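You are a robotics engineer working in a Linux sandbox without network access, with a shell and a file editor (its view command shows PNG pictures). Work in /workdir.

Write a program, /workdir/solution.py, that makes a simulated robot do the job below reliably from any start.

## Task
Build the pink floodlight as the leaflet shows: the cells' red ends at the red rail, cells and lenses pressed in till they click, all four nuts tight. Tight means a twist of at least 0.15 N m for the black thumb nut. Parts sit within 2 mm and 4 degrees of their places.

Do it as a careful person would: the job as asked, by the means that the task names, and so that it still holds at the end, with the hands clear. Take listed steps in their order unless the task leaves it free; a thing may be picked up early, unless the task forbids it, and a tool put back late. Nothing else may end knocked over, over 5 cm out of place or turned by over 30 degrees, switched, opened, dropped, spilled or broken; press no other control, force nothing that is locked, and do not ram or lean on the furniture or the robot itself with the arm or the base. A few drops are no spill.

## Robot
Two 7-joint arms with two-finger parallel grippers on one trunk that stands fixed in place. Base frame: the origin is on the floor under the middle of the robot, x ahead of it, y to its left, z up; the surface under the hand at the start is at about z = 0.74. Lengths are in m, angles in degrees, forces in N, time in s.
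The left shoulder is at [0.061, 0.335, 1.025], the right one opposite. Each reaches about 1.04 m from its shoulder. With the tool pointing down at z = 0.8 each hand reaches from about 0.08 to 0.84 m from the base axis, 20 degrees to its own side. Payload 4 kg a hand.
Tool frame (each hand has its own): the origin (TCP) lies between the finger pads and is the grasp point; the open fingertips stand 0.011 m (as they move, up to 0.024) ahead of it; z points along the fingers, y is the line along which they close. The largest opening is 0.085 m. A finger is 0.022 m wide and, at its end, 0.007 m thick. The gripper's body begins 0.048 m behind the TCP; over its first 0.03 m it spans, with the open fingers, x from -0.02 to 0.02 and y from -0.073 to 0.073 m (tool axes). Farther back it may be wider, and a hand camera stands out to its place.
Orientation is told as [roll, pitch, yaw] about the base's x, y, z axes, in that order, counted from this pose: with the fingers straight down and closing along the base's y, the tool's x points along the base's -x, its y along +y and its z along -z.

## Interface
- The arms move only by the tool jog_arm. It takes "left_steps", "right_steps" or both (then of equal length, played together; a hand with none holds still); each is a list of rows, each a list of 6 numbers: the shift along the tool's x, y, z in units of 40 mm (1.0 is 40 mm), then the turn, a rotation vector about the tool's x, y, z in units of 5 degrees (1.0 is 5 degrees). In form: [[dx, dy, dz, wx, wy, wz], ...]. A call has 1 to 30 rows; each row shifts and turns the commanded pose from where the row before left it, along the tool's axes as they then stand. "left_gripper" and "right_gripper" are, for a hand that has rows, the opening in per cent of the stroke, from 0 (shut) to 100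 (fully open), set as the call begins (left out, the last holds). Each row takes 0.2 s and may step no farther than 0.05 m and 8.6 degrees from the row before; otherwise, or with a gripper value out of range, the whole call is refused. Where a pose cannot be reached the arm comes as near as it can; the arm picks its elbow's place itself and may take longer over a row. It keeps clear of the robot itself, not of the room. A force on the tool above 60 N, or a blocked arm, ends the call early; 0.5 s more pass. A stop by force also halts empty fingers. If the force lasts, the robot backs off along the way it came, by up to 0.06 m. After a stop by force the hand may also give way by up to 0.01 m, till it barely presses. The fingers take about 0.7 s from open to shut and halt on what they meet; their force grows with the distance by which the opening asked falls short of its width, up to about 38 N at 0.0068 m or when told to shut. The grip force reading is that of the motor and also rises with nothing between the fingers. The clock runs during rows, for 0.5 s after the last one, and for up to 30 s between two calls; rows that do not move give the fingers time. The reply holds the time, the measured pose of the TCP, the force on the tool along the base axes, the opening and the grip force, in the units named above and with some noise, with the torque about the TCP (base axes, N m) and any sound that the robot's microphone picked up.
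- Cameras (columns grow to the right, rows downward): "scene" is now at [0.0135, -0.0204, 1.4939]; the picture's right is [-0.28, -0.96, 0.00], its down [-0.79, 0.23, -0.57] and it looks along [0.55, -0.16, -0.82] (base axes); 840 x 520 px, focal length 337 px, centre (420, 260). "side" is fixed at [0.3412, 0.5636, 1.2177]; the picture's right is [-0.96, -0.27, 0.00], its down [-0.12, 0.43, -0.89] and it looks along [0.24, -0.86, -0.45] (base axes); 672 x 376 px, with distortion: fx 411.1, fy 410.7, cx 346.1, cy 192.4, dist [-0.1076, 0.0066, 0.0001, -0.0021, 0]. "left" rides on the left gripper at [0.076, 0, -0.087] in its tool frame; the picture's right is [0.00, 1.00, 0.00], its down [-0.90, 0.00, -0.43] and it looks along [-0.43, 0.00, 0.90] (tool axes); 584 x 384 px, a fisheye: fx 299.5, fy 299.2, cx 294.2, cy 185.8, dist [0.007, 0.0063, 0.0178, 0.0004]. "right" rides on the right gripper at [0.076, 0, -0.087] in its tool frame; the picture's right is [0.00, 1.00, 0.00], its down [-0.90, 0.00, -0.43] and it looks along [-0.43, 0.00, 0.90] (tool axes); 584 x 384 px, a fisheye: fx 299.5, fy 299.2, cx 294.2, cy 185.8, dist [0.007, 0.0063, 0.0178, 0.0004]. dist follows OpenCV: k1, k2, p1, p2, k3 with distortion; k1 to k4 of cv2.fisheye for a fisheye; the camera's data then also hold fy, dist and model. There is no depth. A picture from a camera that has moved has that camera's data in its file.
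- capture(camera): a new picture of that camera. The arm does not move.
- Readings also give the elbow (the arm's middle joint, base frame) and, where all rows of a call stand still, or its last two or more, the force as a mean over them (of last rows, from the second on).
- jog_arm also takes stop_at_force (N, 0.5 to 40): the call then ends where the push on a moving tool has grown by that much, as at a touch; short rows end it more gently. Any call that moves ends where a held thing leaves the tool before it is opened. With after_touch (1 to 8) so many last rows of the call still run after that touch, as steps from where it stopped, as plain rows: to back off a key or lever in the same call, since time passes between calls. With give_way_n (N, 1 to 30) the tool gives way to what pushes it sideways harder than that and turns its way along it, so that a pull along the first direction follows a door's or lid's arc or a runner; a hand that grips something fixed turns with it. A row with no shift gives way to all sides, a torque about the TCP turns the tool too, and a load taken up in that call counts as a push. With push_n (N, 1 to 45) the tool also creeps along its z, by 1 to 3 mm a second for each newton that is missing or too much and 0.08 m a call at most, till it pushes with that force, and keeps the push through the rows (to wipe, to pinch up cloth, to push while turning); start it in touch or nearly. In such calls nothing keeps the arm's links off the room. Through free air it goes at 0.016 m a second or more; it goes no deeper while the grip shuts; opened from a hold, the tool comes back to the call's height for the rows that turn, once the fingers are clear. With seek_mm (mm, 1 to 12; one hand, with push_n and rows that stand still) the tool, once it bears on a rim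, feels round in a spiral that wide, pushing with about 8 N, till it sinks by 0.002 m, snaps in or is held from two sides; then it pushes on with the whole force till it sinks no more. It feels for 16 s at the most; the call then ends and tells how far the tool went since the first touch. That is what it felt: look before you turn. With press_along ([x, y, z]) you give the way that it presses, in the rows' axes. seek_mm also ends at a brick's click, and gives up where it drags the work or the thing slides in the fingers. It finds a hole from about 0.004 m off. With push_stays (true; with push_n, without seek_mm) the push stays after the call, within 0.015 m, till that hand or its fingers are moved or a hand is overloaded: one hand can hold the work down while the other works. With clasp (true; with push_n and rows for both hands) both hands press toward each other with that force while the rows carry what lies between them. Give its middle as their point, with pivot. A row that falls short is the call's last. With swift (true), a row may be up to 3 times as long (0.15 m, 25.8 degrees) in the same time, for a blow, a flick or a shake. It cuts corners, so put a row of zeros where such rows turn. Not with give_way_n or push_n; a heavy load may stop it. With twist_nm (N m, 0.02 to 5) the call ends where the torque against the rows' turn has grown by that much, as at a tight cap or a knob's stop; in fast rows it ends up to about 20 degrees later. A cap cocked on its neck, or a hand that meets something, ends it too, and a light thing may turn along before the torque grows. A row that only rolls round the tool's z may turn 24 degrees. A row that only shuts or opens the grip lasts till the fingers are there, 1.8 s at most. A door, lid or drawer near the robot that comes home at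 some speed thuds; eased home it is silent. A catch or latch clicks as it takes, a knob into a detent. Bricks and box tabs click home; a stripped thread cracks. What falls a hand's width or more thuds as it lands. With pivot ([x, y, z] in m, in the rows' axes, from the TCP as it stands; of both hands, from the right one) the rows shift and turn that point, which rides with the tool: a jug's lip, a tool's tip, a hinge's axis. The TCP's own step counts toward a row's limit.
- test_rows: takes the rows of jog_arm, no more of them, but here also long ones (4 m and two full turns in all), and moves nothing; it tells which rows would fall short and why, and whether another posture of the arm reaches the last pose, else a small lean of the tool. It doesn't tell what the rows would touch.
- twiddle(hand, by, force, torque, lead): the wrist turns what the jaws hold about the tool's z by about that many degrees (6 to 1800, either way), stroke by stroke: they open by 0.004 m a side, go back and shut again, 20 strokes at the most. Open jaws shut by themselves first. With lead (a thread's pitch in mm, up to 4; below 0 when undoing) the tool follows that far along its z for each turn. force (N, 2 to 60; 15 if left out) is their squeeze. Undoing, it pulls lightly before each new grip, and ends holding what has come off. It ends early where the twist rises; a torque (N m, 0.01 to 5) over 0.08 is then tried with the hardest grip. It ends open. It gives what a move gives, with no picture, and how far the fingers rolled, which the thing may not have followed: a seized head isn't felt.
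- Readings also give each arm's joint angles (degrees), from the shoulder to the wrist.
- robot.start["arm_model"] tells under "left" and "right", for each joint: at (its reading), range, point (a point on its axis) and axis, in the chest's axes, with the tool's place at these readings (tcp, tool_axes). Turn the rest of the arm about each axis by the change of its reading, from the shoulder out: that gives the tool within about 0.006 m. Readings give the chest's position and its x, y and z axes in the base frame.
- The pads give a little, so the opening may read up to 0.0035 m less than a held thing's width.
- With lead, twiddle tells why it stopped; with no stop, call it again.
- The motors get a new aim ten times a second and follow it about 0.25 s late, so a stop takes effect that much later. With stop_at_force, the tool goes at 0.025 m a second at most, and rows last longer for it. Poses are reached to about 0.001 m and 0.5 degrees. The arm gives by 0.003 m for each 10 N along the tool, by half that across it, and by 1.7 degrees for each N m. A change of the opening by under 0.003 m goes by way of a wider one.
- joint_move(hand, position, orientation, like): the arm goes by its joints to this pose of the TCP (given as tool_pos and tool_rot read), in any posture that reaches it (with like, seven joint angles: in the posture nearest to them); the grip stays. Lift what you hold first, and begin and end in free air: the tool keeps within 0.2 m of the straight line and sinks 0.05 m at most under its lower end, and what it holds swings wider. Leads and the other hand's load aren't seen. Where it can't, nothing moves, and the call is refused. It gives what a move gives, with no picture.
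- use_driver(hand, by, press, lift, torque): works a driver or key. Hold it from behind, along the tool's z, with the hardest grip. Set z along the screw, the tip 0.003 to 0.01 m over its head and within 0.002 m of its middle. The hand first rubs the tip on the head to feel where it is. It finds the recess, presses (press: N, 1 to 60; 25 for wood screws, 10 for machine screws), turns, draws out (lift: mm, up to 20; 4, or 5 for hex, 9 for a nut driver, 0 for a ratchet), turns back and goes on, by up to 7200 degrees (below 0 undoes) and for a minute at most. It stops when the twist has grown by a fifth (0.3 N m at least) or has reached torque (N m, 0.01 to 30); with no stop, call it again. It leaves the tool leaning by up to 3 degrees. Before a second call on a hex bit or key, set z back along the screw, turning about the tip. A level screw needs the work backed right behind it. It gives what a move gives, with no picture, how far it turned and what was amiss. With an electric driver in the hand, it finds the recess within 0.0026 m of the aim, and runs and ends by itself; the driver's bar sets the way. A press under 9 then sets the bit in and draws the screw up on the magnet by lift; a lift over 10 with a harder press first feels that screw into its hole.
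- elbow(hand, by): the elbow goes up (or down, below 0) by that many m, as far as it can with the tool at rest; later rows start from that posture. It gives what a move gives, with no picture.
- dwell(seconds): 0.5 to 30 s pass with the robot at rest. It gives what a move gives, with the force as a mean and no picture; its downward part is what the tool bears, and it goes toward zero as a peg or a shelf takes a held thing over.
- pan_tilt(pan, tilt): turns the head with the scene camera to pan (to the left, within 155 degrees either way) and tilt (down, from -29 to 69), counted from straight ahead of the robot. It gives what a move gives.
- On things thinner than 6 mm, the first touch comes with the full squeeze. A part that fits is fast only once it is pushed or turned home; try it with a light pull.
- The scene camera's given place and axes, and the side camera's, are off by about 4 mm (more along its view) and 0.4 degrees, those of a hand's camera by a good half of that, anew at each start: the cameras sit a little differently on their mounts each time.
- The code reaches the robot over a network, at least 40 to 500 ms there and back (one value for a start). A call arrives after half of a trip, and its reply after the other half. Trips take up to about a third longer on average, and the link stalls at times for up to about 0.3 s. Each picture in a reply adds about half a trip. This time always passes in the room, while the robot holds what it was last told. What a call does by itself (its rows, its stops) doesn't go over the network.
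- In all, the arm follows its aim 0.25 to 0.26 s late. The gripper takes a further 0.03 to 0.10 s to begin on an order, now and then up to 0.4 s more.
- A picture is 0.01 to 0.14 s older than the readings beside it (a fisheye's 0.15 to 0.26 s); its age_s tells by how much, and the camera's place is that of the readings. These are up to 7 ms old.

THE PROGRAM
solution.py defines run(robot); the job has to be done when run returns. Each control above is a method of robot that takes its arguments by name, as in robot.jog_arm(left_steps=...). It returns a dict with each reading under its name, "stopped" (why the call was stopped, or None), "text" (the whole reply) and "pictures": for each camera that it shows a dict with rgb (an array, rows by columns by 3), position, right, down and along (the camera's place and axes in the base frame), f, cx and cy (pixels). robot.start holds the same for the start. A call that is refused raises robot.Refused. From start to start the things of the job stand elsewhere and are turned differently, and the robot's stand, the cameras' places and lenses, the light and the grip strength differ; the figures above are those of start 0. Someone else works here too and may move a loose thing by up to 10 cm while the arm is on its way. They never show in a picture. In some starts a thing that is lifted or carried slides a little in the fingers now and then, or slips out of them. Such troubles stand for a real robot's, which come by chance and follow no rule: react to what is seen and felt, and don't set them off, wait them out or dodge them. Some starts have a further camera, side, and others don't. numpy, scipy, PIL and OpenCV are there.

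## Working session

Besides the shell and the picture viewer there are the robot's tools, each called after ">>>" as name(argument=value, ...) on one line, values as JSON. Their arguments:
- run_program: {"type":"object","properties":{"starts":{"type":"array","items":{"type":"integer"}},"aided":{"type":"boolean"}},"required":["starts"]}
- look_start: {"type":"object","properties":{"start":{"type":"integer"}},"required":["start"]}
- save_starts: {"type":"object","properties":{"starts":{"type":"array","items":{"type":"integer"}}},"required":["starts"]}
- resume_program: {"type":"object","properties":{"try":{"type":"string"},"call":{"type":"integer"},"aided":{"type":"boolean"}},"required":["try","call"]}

Start 0 reads:
time: 0.0
left_tool_pos: [0.4476, 0.1052, 1.0874]
left_tool_rot: [0.0, 0.0, 0.0]
left_ft_force: [0.5, 0.5, -0.4]
left_moment: [0.01, 0.0, 0.0]
left_finger_gap: 0.0853
left_grip_force: 0.0
left_joint angles: [15.8, 20.2, -21.2, 75.5, 7.2, 85.6, 143.6]
left_elbow: [0.1972, 0.2984, 1.4211]
right_tool_pos: [0.5556, -0.4532, 1.0107]
right_tool_rot: [0.0, 0.0, 0.0]
right_ft_force: [-0.3, 0.1, 0.4]
right_moment: [0.0, 0.01, 0.02]
right_finger_gap: 0.0851
right_grip_force: 0.1
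right_joint angles: [15.6, 35.8, 54.5, 75.6, -28.7, 82.7, -143.0]
right_elbow: [0.3021, -0.2716, 1.3622]
chest position: [-0.0001, 0.0001, 1.025]
chest axes: [[1.0, 0.0, 0.0], [0.0, 1.0, 0.0], [0.0, 0.0, 1.0]]
head pan, tilt: [-16.4, 55.4]
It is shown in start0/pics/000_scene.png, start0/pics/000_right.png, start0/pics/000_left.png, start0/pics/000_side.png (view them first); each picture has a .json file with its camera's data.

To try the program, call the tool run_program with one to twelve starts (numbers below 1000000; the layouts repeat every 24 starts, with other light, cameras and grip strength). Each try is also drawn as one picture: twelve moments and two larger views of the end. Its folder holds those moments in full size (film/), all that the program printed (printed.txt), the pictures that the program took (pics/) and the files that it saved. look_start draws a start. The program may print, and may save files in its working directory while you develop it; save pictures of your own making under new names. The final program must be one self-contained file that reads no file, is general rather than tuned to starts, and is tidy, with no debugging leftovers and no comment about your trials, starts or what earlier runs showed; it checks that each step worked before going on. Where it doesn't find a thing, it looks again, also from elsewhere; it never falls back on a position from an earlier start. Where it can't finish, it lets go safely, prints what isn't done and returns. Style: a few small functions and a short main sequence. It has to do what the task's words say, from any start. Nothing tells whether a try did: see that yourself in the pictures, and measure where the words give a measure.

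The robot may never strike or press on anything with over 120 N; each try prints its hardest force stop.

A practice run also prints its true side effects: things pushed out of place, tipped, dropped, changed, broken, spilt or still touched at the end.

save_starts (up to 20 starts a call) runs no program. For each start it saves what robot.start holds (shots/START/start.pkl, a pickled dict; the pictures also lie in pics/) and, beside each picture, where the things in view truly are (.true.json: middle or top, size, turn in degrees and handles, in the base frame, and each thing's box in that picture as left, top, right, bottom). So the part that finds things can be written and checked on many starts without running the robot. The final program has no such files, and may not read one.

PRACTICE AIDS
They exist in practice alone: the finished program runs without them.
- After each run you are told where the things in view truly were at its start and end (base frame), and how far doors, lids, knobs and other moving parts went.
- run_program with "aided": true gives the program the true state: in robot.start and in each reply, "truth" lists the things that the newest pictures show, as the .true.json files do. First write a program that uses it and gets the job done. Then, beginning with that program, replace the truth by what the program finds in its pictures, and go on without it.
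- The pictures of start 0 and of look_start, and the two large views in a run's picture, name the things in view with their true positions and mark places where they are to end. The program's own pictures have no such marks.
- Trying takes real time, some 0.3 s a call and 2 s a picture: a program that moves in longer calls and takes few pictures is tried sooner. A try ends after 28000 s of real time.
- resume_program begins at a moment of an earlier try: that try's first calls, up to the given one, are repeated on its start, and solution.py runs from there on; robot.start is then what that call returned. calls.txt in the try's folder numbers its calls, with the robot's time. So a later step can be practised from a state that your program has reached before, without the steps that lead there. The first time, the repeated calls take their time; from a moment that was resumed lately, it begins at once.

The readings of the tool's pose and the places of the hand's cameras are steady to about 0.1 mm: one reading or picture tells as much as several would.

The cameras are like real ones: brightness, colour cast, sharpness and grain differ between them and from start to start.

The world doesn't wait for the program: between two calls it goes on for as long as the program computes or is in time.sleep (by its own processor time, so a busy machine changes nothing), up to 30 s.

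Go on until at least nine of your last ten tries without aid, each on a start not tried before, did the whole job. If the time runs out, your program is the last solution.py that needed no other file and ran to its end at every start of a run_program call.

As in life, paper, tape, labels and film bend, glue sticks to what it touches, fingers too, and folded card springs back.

```bash
cd /workdir && ls -laR . | head -50 && for f in start0/pics/*.json; do echo $f; cat $f; echo; done; nproc; free -g; python3 -c "import cv2, scipy, numpy; print(cv2.__version__, scipy.__version__, numpy.__version__)"
```

```text
.:
total 16
drwxr-xr-x  4 agent agent 4096 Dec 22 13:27 .
drwxr-xr-x 22 root  root  4096 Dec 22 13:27 ..
drwxr-xr-x  2 agent agent 4096 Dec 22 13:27 pics
drwxr-xr-x  3 agent agent 4096 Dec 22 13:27 start0

./pics:
total 8
drwxr-xr-x 2 agent agent 4096 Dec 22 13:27 .
drwxr-xr-x 4 agent agent 4096 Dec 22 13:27 ..

./start0:
total 12
drwxr-xr-x 3 agent agent 4096 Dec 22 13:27 .
drwxr-xr-x 4 agent agent 4096 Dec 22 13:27 ..
drwxr-xr-x 2 agent agent 4096 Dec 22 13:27 pics

./start0/pics:
total 1656
drwxr-xr-x 2 agent agent   4096 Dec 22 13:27 .
drwxr-xr-x 3 agent agent   4096 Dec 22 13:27 ..
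-rw-r--r-- 1 agent agent    266 Jan  1  1970 000_left.json
-rw-r--r-- 1 agent agent 315848 Jan  1  1970 000_left.png
-rw-r--r-- 1 agent agent    267 Jan  1  1970 000_right.json
-rw-r--r-- 1 agent agent 314634 Jan  1  1970 000_right.png
-rw-r--r-- 1 agent agent    199 Jan  1  1970 000_scene.json
-rw-r--r-- 1 agent agent 643940 Jan  1  1970 000_scene.png
-rw-r--r-- 1 agent agent    277 Jan  1  1970 000_side.json
-rw-r--r-- 1 agent agent 386412 Jan  1  1970 000_side.png
start0/pics/000_left.json
{"position": [0.3719, 0.1052, 1.1759], "right": [-0.0004, 1.0, 0.0008], "down": [0.9026, 0.0, 0.4304], "along": [0.4304, 0.0009, -0.9026], "f": 299.5, "cx": 294.2, "cy": 185.8, "fy": 299.2, "dist": [0.007, 0.0063, 0.0178, 0.0004], "model": "fisheye", "age_s": 0.182}
start0/pics/000_right.json
{"position": [0.481, -0.4529, 1.0984], "right": [-0.0008, 1.0, 0.0004], "down": [0.9023, 0.0005, 0.431], "along": [0.431, 0.0007, -0.9023], "f": 299.5, "cx": 294.2, "cy": 185.8, "fy": 299.2, "dist": [0.007, 0.0063, 0.0178, 0.0004], "model": "fisheye", "age_s": 0.209}
start0/pics/000_scene.json
{"position": [0.0135, -0.0204, 1.4939], "right": [-0.282, -0.9594, 0.0], "down": [-0.7895, 0.2321, -0.5682], "along": [0.5451, -0.1602, -0.8229], "f": 336.7, "cx": 420.0, "cy": 260.0, "age_s": 0.046}
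start0/pics/000_side.json
{"position": [0.3412, 0.5636, 1.2177], "right": [-0.9619, -0.2735, 0.0], "down": [-0.1237, 0.435, -0.8919], "along": [0.2439, -0.8579, -0.4522], "f": 411.1, "cx": 346.1, "cy": 192.4, "fy": 410.7, "dist": [-0.1076, 0.0066, 0.0001, -0.0021, 0], "model": "radial", "age_s": 0.042}
2
               total        used        free      shared  buff/cache   available
Mem:               3           0           3           0           0           3
Swap:              0           0           0
4.12.0 1.16.1 2.3.5
```

View /workdir/start0/pics/000_scene.png

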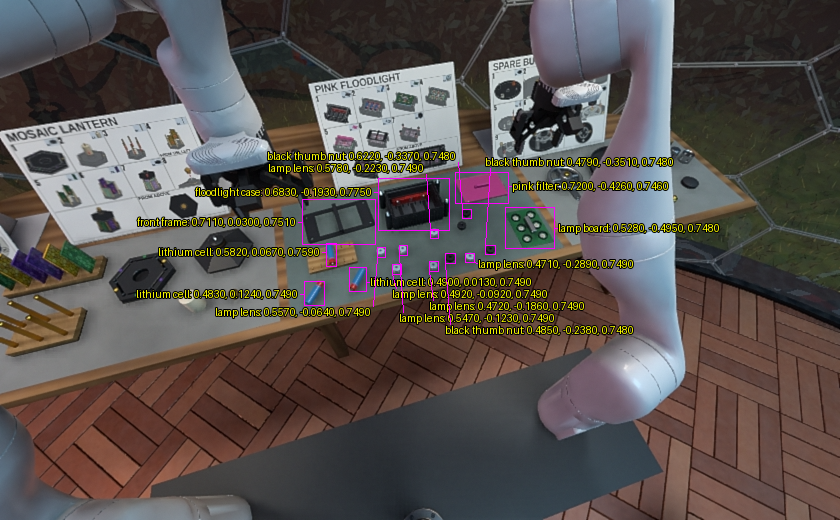

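View /workdir/start0/pics/000_right.png

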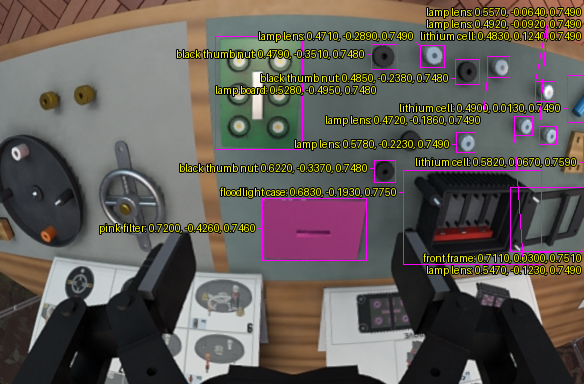

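View /workdir/start0/pics/000_left.png

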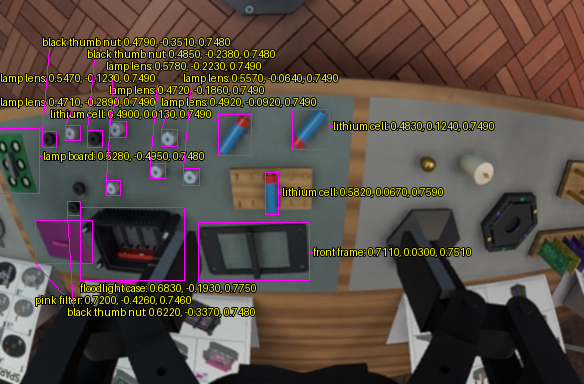

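View /workdir/start0/pics/000_side.png

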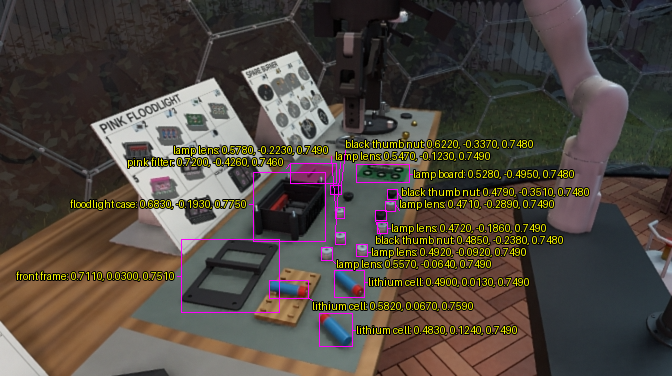

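>>> save_starts(starts=[0,1,2,3,4,5,6,7,8,9,10,11])

```text
shots/0: start.pkl, pics/000_scene.true.json, pics/000_right.true.json, pics/000_left.true.json, pics/000_side.true.json
shots/1: start.pkl, pics/000_scene.true.json, pics/000_right.true.json, pics/000_left.true.json, pics/000_side.true.json
shots/2: start.pkl, pics/000_scene.true.json, pics/000_right.true.json, pics/000_left.true.json, pics/000_side.true.json
shots/3: start.pkl, pics/000_scene.true.json, pics/000_right.true.json, pics/000_left.true.json, pics/000_side.true.json
shots/4: start.pkl, pics/000_scene.true.json, pics/000_right.true.json, pics/000_left.true.json, pics/000_side.true.json
shots/5: start.pkl, pics/000_scene.true.json, pics/000_right.true.json, pics/000_left.true.json, pics/000_side.true.json
shots/6: start.pkl, pics/000_scene.true.json, pics/000_right.true.json, pics/000_left.true.json, pics/000_side.true.json
shots/7: start.pkl, pics/000_scene.true.json, pics/000_right.true.json, pics/000_left.true.json, pics/000_side.true.json
shots/8: start.pkl, pics/000_scene.true.json, pics/000_right.true.json, pics/000_left.true.json, pics/000_side.true.json
shots/9: start.pkl, pics/000_scene.true.json, pics/000_right.true.json, pics/000_left.true.json, pics/000_side.true.json
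shots/10: start.pkl, pics/000_scene.true.json, pics/000_right.true.json, pics/000_left.true.json, pics/000_side.true.json
shots/11: start.pkl, pics/000_scene.true.json, pics/000_right.true.json, pics/000_left.true.json, pics/000_side.true.json
```

```bash
cd /workdir && ls shots/0 shots/0/pics; python3 -c "
import pickle,json
d=pickle.load(open('shots/0/start.pkl','rb'))
for k,v in d.items():
    if k=='pictures':
        for c,p in v.items(): print(c,{a:(b if a!='rgb' else b.shape) for a,b in p.items()})
    else: print(repr(k),repr(v))
"; for c in scene right left; do python3 -c "
import json
d=json.load(open('shots/0/pics/000_$c.true.json'))
print(type(d))
for x in (d if isinstance(d,list) else d.items()): print(x)
"; done
```

```text
shots/0:
pics
start.pkl

shots/0/pics:
000_left.json
000_left.png
000_left.true.json
000_right.json
000_right.png
000_right.true.json
000_scene.json
000_scene.png
000_scene.true.json
000_side.json
000_side.png
000_side.true.json
'stopped' None
'text' 'time: 0.0\nleft_tool_pos: [0.4476, 0.1052, 1.0874]\nleft_tool_rot: [0.0, 0.0, 0.0]\nleft_ft_force: [0.5, 0.5, -0.4]\nleft_moment: [0.01, 0.0, 0.0]\nleft_finger_gap: 0.0853\nleft_grip_force: 0.0\nleft_joint angles: [15.8, 20.2, -21.2, 75.5, 7.2, 85.6, 143.6]\nleft_elbow: [0.1972, 0.2984, 1.4211]\nright_tool_pos: [0.5556, -0.4532, 1.0107]\nright_tool_rot: [0.0, 0.0, 0.0]\nright_ft_force: [-0.3, 0.1, 0.4]\nright_moment: [0.0, 0.01, 0.02]\nright_finger_gap: 0.0851\nright_grip_force: 0.1\nright_joint angles: [15.6, 35.8, 54.5, 75.6, -28.7, 82.7, -143.0]\nright_elbow: [0.3021, -0.2716, 1.3622]\nchest position: [-0.0001, 0.0001, 1.025]\nchest axes: [[1.0, 0.0, 0.0], [0.0, 1.0, 0.0], [0.0, 0.0, 1.0]]\nhead pan, tilt: [-16.4, 55.4]'
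'time' 0.0
'left_tool_pos' [0.4476, 0.1052, 1.0874]
'left_tool_rot' [0.0, 0.0, 0.0]
'left_ft_force' [0.5, 0.5, -0.4]
'left_moment' [0.01, 0.0, 0.0]
'left_finger_gap' 0.0853
'left_grip_force' 0.0
'left_joint angles' [15.8, 20.2, -21.2, 75.5, 7.2, 85.6, 143.6]
'left_elbow' [0.1972, 0.2984, 1.4211]
'right_tool_pos' [0.5556, -0.4532, 1.0107]
'right_tool_rot' [0.0, 0.0, 0.0]
'right_ft_force' [-0.3, 0.1, 0.4]
'right_moment' [0.0, 0.01, 0.02]
'right_finger_gap' 0.0851
'right_grip_force' 0.1
'right_joint angles' [15.6, 35.8, 54.5, 75.6, -28.7, 82.7, -143.0]
'right_elbow' [0.3021, -0.2716, 1.3622]
'chest position' [-0.0001, 0.0001, 1.025]
'chest axes' [[1.0, 0.0, 0.0], [0.0, 1.0, 0.0], [0.0, 0.0, 1.0]]
'head pan, tilt' [-16.4, 55.4]
scene {'position': array([ 0.0135, -0.0204,  1.4939]), 'right': array([-0.282 , -0.9594,  0.    ]), 'down': array([-0.7895,  0.2321, -0.5682]), 'along': array([ 0.5451, -0.1602, -0.8229]), 'f': 336.7, 'cx': 420.0, 'cy': 260.0, 'age_s': 0.046, 'rgb': (520, 840, 3)}
right {'position': array([ 0.481 , -0.4529,  1.0984]), 'right': array([-8.e-04,  1.e+00,  4.e-04]), 'down': array([9.023e-01, 5.000e-04, 4.310e-01]), 'along': array([ 4.310e-01,  7.000e-04, -9.023e-01]), 'f': 299.5, 'cx': 294.2, 'cy': 185.8, 'fy': 299.2, 'dist': array([0.007 , 0.0063, 0.0178, 0.0004]), 'model': 'fisheye', 'age_s': 0.209, 'rgb': (384, 584, 3)}
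left {'position': array([0.3719, 0.1052, 1.1759]), 'right': array([-4.e-04,  1.e+00,  8.e-04]), 'down': array([0.9026, 0.    , 0.4304]), 'along': array([ 4.304e-01,  9.000e-04, -9.026e-01]), 'f': 299.5, 'cx': 294.2, 'cy': 185.8, 'fy': 299.2, 'dist': array([0.007 , 0.0063, 0.0178, 0.0004]), 'model': 'fisheye', 'age_s': 0.182, 'rgb': (384, 584, 3)}
side {'position': array([0.3412, 0.5636, 1.2177]), 'right': array([-0.9619, -0.2735,  0.    ]), 'down': array([-0.1237,  0.435 , -0.8919]), 'along': array([ 0.2439, -0.8579, -0.4522]), 'f': 411.1, 'cx': 346.1, 'cy': 192.4, 'fy': 410.7, 'dist': array([-1.076e-01,  6.600e-03,  1.000e-04, -2.100e-03,  0.000e+00]), 'model': 'radial', 'age_s': 0.042, 'rgb': (376, 672, 3)}
'arm_model' {'left': {'at': [15.84, 20.19, -21.18, 75.54, 7.18, 85.57, 143.61], 'range': [[-175.0, 175.0], [-126.0, 126.0], [-175.0, 175.0], [2.0, 145.0], [-175.0, 175.0], [-117.0, 117.0], [-175.0, 175.0]], 'point': [[0.06, 0.33, -0.1284], [0.0615, 0.3352, 0.0], [0.1331, 0.3215, 0.1975], [0.1992, 0.2965, 0.3957], [0.3628, 0.1681, 0.3804], [0.4477, 0.1053, 0.3722], [0.4476, 0.1052, 0.2048]], 'axis': [[0.0, 0.0, -1.0], [0.273, 0.962, 0.0], [0.332, -0.0942, 0.9386], [0.5807, 0.8045, -0.1247], [0.8027, -0.5914, -0.0773], [0.5932, 0.8051, 0.0], [-0.0001, 0.0, -1.0]], 'slides': [False, False, False, False, False, False, False], 'tcp': [0.4476, 0.1052, 0.0627], 'tool_axes': [[-1.0, -0.0001, 0.0001], [-0.0001, 1.0, 0.0], [-0.0001, 0.0, -1.0]]}, 'right': {'at': [15.63, 35.78, 54.46, 75.57, -28.67, 82.68, -143.01], 'range': [[-175.0, 175.0], [-126.0, 126.0], [-175.0, 175.0], [2.0, 145.0], [-175.0, 175.0], [-117.0, 117.0], [-175.0, 175.0]], 'point': [[0.06, -0.33, -0.1284], [0.0615, -0.3352, 0.0], [0.1816, -0.3082, 0.1707], [0.3031, -0.2704, 0.3383], [0.4713, -0.39, 0.3088], [0.5554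, -0.4531, 0.2954], [0.5555, -0.453, 0.1279]], 'axis': [[0.0, 0.0, 1.0], [-0.2694, 0.963, 0.0], [-0.563, -0.1575, -0.8113], [0.4792, 0.7376, -0.4757], [-0.7924, 0.5967, 0.127], [0.6016, 0.7988, 0.0001], [-0.0004, 0.0002, 1.0]], 'slides': [False, False, False, False, False, False, False], 'tcp': [0.5556, -0.453, -0.0141], 'tool_axes': [[-1.0, -0.0002, -0.0004], [-0.0002, 1.0, -0.0002], [0.0004, -0.0002, -1.0]]}}
<class 'dict'>
('time_s', 0.0)
('things', [{'name': 'floodlight case', 'centre': [0.683, -0.193, 0.775], 'size': [0.188, 0.112, 0.07], 'yaw': -90.0, 'tilt': 0, 'foot_top_z': [0.74, 0.81], 'box': [378, 178, 449, 230]}, {'name': 'lamp board', 'centre': [0.528, -0.495, 0.748], 'size': [0.135, 0.095, 0.017], 'yaw': 178.0, 'tilt': 0, 'foot_top_z': [0.74, 0.757], 'box': [505, 207, 554, 248]}, {'name': 'pink filter', 'centre': [0.72, -0.426, 0.746], 'size': [0.143, 0.103, 0.012], 'yaw': -92.0, 'tilt': 0, 'foot_top_z': [0.74, 0.752], 'box': [455, 172, 508, 203]}, {'name': 'front frame', 'centre': [0.711, 0.03, 0.751], 'size': [0.196, 0.112, 0.022], 'yaw': -86.0, 'tilt': 0, 'foot_top_z': [0.74, 0.762], 'box': [302, 199, 375, 244]}, {'name': 'lithium cell', 'centre': [0.483, 0.124, 0.749], 'size': [0.018, 0.065, 0.018], 'yaw': -128.0, 'tilt': 0, 'foot_top_z': [0.74, 0.758], 'box': [304, 281, 324, 305]}, {'name': 'lithium cell', 'centre': [0.582, 0.067, 0.759], 'size': [0.018, 0.065, 0.018], 'yaw': 91.0, 'tilt': 0, 'foot_top_z': [0.75, 0.768], 'box': [326, 243, 336, 266]}, {'name': 'lithium cell', 'centre': [0.49, 0.013, 0.749], 'size': [0.018, 0.065, 0.018], 'yaw': 53.0, 'tilt': 0, 'foot_top_z': [0.74, 0.758], 'box': [349, 267, 366, 291]}, {'name': 'lamp lens', 'centre': [0.492, -0.092, 0.749], 'size': [0.022, 0.022, 0.018], 'yaw': 11.0, 'tilt': 0, 'foot_top_z': [0.74, 0.758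], 'box': [392, 264, 401, 274]}, {'name': 'lamp lens', 'centre': [0.471, -0.289, 0.749], 'size': [0.022, 0.022, 0.018], 'yaw': -162.0, 'tilt': 0, 'foot_top_z': [0.74, 0.758], 'box': [465, 253, 474, 262]}, {'name': 'lamp lens', 'centre': [0.472, -0.186, 0.749], 'size': [0.022, 0.022, 0.018], 'yaw': -113.0, 'tilt': 0, 'foot_top_z': [0.74, 0.758], 'box': [429, 261, 438, 271]}, {'name': 'lamp lens', 'centre': [0.557, -0.064, 0.749], 'size': [0.022, 0.022, 0.018], 'yaw': -95.0, 'tilt': 0, 'foot_top_z': [0.74, 0.758], 'box': [377, 247, 385, 257]}, {'name': 'lamp lens', 'centre': [0.547, -0.123, 0.749], 'size': [0.022, 0.022, 0.018], 'yaw': 150.0, 'tilt': 0, 'foot_top_z': [0.74, 0.758], 'box': [399, 245, 407, 255]}, {'name': 'lamp lens', 'centre': [0.578, -0.223, 0.749], 'size': [0.022, 0.022, 0.018], 'yaw': -78.0, 'tilt': 0, 'foot_top_z': [0.74, 0.758], 'box': [430, 229, 438, 238]}, {'name': 'black thumb nut', 'centre': [0.485, -0.238, 0.748], 'size': [0.025, 0.025, 0.017], 'yaw': -116.0, 'tilt': 0, 'foot_top_z': [0.74, 0.757], 'box': [445, 253, 455, 263]}, {'name': 'black thumb nut', 'centre': [0.479, -0.351, 0.748], 'size': [0.025, 0.025, 0.017], 'yaw': -104.0, 'tilt': 0, 'foot_top_z': [0.74, 0.757], 'box': [485, 245, 495, 254]}, {'name': 'black thumb nut', 'centre': [0.622, -0.337, 0.748], 'size': [0.025, 0.025, 0.017], 'yaw': -64.0, 'tilt': 0, 'foot_top_z': [0.74, 0.757], 'box': [462, 209, 471, 218]}])
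<class 'dict'>
('time_s', 0.0)
('things', [{'name': 'floodlight case', 'centre': [0.683, -0.193, 0.775], 'size': [0.188, 0.112, 0.07], 'yaw': -90.0, 'tilt': 0, 'foot_top_z': [0.74, 0.81], 'box': [403, 170, 541, 264]}, {'name': 'lamp board', 'centre': [0.528, -0.495, 0.748], 'size': [0.135, 0.095, 0.017], 'yaw': 178.0, 'tilt': 0, 'foot_top_z': [0.74, 0.757], 'box': [215, 36, 302, 149]}, {'name': 'pink filter', 'centre': [0.72, -0.426, 0.746], 'size': [0.143, 0.103, 0.012], 'yaw': -92.0, 'tilt': 0, 'foot_top_z': [0.74, 0.752], 'box': [262, 198, 366, 260]}, {'name': 'front frame', 'centre': [0.711, 0.03, 0.751], 'size': [0.196, 0.112, 0.022], 'yaw': -86.0, 'tilt': 0, 'foot_top_z': [0.74, 0.762], 'box': [510, 187, 593, 251]}, {'name': 'lithium cell', 'centre': [0.483, 0.124, 0.749], 'size': [0.018, 0.065, 0.018], 'yaw': -128.0, 'tilt': 0, 'foot_top_z': [0.74, 0.758], 'box': [605, 80, 640, 124]}, {'name': 'lithium cell', 'centre': [0.582, 0.067, 0.759], 'size': [0.018, 0.065, 0.018], 'yaw': 91.0, 'tilt': 0, 'foot_top_z': [0.75, 0.768], 'box': [583, 136, 606, 176]}, {'name': 'lithium cell', 'centre': [0.49, 0.013, 0.749], 'size': [0.018, 0.065, 0.018], 'yaw': 53.0, 'tilt': 0, 'foot_top_z': [0.74, 0.758], 'box': [567, 75, 605, 122]}, {'name': 'lamp lens', 'centre': [0.492, -0.092, 0.749], 'size': [0.022, 0.022, 0.018], 'yaw': 11.0, 'tilt': 0, 'foot_top_z': [0.74, 0.758], 'box': [535, 81, 555, 101]}, {'name': 'lamp lens', 'centre': [0.471, -0.289, 0.749], 'size': [0.022, 0.022, 0.018], 'yaw': -162.0, 'tilt': 0, 'foot_top_z': [0.74, 0.758], 'box': [420, 45, 444, 67]}, {'name': 'lamp lens', 'centre': [0.472, -0.186, 0.749], 'size': [0.022, 0.022, 0.018], 'yaw': -113.0, 'tilt': 0, 'foot_top_z': [0.74, 0.758], 'box': [487, 56, 509, 77]}, {'name': 'lamp lens', 'centre': [0.557, -0.064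, 0.749], 'size': [0.022, 0.022, 0.018], 'yaw': -95.0, 'tilt': 0, 'foot_top_z': [0.74, 0.758], 'box': [539, 126, 556, 144]}, {'name': 'lamp lens', 'centre': [0.547, -0.123, 0.749], 'size': [0.022, 0.022, 0.018], 'yaw': 150.0, 'tilt': 0, 'foot_top_z': [0.74, 0.758], 'box': [514, 116, 532, 135]}, {'name': 'lamp lens', 'centre': [0.578, -0.223, 0.749], 'size': [0.022, 0.022, 0.018], 'yaw': -78.0, 'tilt': 0, 'foot_top_z': [0.74, 0.758], 'box': [456, 132, 475, 152]}, {'name': 'black thumb nut', 'centre': [0.485, -0.238, 0.748], 'size': [0.025, 0.025, 0.017], 'yaw': -116.0, 'tilt': 0, 'foot_top_z': [0.74, 0.757], 'box': [455, 59, 479, 84]}, {'name': 'black thumb nut', 'centre': [0.479, -0.351, 0.748], 'size': [0.025, 0.025, 0.017], 'yaw': -104.0, 'tilt': 0, 'foot_top_z': [0.74, 0.757], 'box': [371, 44, 397, 69]}, {'name': 'black thumb nut', 'centre': [0.622, -0.337, 0.748], 'size': [0.025, 0.025, 0.017], 'yaw': -64.0, 'tilt': 0, 'foot_top_z': [0.74, 0.757], 'box': [374, 160, 395, 182]}])
<class 'dict'>
('time_s', 0.0)
('things', [{'name': 'floodlight case', 'centre': [0.683, -0.193, 0.775], 'size': [0.188, 0.112, 0.07], 'yaw': -90.0, 'tilt': 0, 'foot_top_z': [0.74, 0.81], 'box': [80, 207, 184, 280]}, {'name': 'lamp board', 'centre': [0.528, -0.495, 0.748], 'size': [0.135, 0.095, 0.017], 'yaw': 178.0, 'tilt': 0, 'foot_top_z': [0.74, 0.757], 'box': [-8, 128, 39, 193]}, {'name': 'pink filter', 'centre': [0.72, -0.426, 0.746], 'size': [0.143, 0.103, 0.012], 'yaw': -92.0, 'tilt': 0, 'foot_top_z': [0.74, 0.752], 'box': [35, 220, 92, 263]}, {'name': 'front frame', 'centre': [0.711, 0.03, 0.751], 'size': [0.196, 0.112, 0.022], 'yaw': -86.0, 'tilt': 0, 'foot_top_z': [0.74, 0.762], 'box': [198, 222, 309, 280]}, {'name': 'lithium cell', 'centre': [0.483, 0.124, 0.749], 'size': [0.018, 0.065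, 0.018], 'yaw': -128.0, 'tilt': 0, 'foot_top_z': [0.74, 0.758], 'box': [292, 109, 329, 149]}, {'name': 'lithium cell', 'centre': [0.582, 0.067, 0.759], 'size': [0.018, 0.065, 0.018], 'yaw': 91.0, 'tilt': 0, 'foot_top_z': [0.75, 0.768], 'box': [265, 172, 278, 214]}, {'name': 'lithium cell', 'centre': [0.49, 0.013, 0.749], 'size': [0.018, 0.065, 0.018], 'yaw': 53.0, 'tilt': 0, 'foot_top_z': [0.74, 0.758], 'box': [218, 114, 251, 155]}, {'name': 'lamp lens', 'centre': [0.492, -0.092, 0.749], 'size': [0.022, 0.022, 0.018], 'yaw': 11.0, 'tilt': 0, 'foot_top_z': [0.74, 0.758], 'box': [161, 129, 177, 146]}, {'name': 'lamp lens', 'centre': [0.471, -0.289, 0.749], 'size': [0.022, 0.022, 0.018], 'yaw': -162.0, 'tilt': 0, 'foot_top_z': [0.74, 0.758], 'box': [65, 125, 80, 140]}, {'name': 'lamp lens', 'centre': [0.472, -0.186, 0.749], 'size': [0.022, 0.022, 0.018], 'yaw': -113.0, 'tilt': 0, 'foot_top_z': [0.74, 0.758], 'box': [109, 121, 126, 137]}, {'name': 'lamp lens', 'centre': [0.557, -0.064, 0.749], 'size': [0.022, 0.022, 0.018], 'yaw': -95.0, 'tilt': 0, 'foot_top_z': [0.74, 0.758], 'box': [183, 168, 199, 185]}, {'name': 'lamp lens', 'centre': [0.547, -0.123, 0.749], 'size': [0.022, 0.022, 0.018], 'yaw': 150.0, 'tilt': 0, 'foot_top_z': [0.74, 0.758], 'box': [150, 163, 165, 178]}, {'name': 'lamp lens', 'centre': [0.578, -0.223, 0.749], 'size': [0.022, 0.022, 0.018], 'yaw': -78.0, 'tilt': 0, 'foot_top_z': [0.74, 0.758], 'box': [106, 180, 120, 195]}, {'name': 'black thumb nut', 'centre': [0.485, -0.238, 0.748], 'size': [0.025, 0.025, 0.017], 'yaw': -116.0, 'tilt': 0, 'foot_top_z': [0.74, 0.757], 'box': [87, 130, 102, 147]}, {'name': 'black thumb nut', 'centre': [0.479, -0.351, 0.748], 'size': [0.025, 0.025, 0.017], 'yaw': -104.0, 'tilt': 0, 'foot_top_z': [0.74, 0.757], 'box': [42, 131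, 56, 147]}, {'name': 'black thumb nut', 'centre': [0.622, -0.337, 0.748], 'size': [0.025, 0.025, 0.017], 'yaw': -64.0, 'tilt': 0, 'foot_top_z': [0.74, 0.757], 'box': [67, 201, 80, 215]}])
```

>>> save_starts(starts=[12,13,14,15,16,17,18,19,20,21,22,23])

```text
shots/12: start.pkl, pics/000_scene.true.json, pics/000_right.true.json, pics/000_left.true.json, pics/000_side.true.json
shots/13: start.pkl, pics/000_scene.true.json, pics/000_right.true.json, pics/000_left.true.json, pics/000_side.true.json
shots/14: start.pkl, pics/000_scene.true.json, pics/000_right.true.json, pics/000_left.true.json, pics/000_side.true.json
shots/15: start.pkl, pics/000_scene.true.json, pics/000_right.true.json, pics/000_left.true.json, pics/000_side.true.json
shots/16: start.pkl, pics/000_scene.true.json, pics/000_right.true.json, pics/000_left.true.json, pics/000_side.true.json
shots/17: start.pkl, pics/000_scene.true.json, pics/000_right.true.json, pics/000_left.true.json, pics/000_side.true.json
shots/18: start.pkl, pics/000_scene.true.json, pics/000_right.true.json, pics/000_left.true.json, pics/000_side.true.json
shots/19: start.pkl, pics/000_scene.true.json, pics/000_right.true.json, pics/000_left.true.json, pics/000_side.true.json
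shots/20: start.pkl, pics/000_scene.true.json, pics/000_right.true.json, pics/000_left.true.json, pics/000_side.true.json
shots/21: start.pkl, pics/000_scene.true.json, pics/000_right.true.json, pics/000_left.true.json, pics/000_side.true.json
shots/22: start.pkl, pics/000_scene.true.json, pics/000_right.true.json, pics/000_left.true.json, pics/000_side.true.json
shots/23: start.pkl, pics/000_scene.true.json, pics/000_right.true.json, pics/000_left.true.json, pics/000_side.true.json
```

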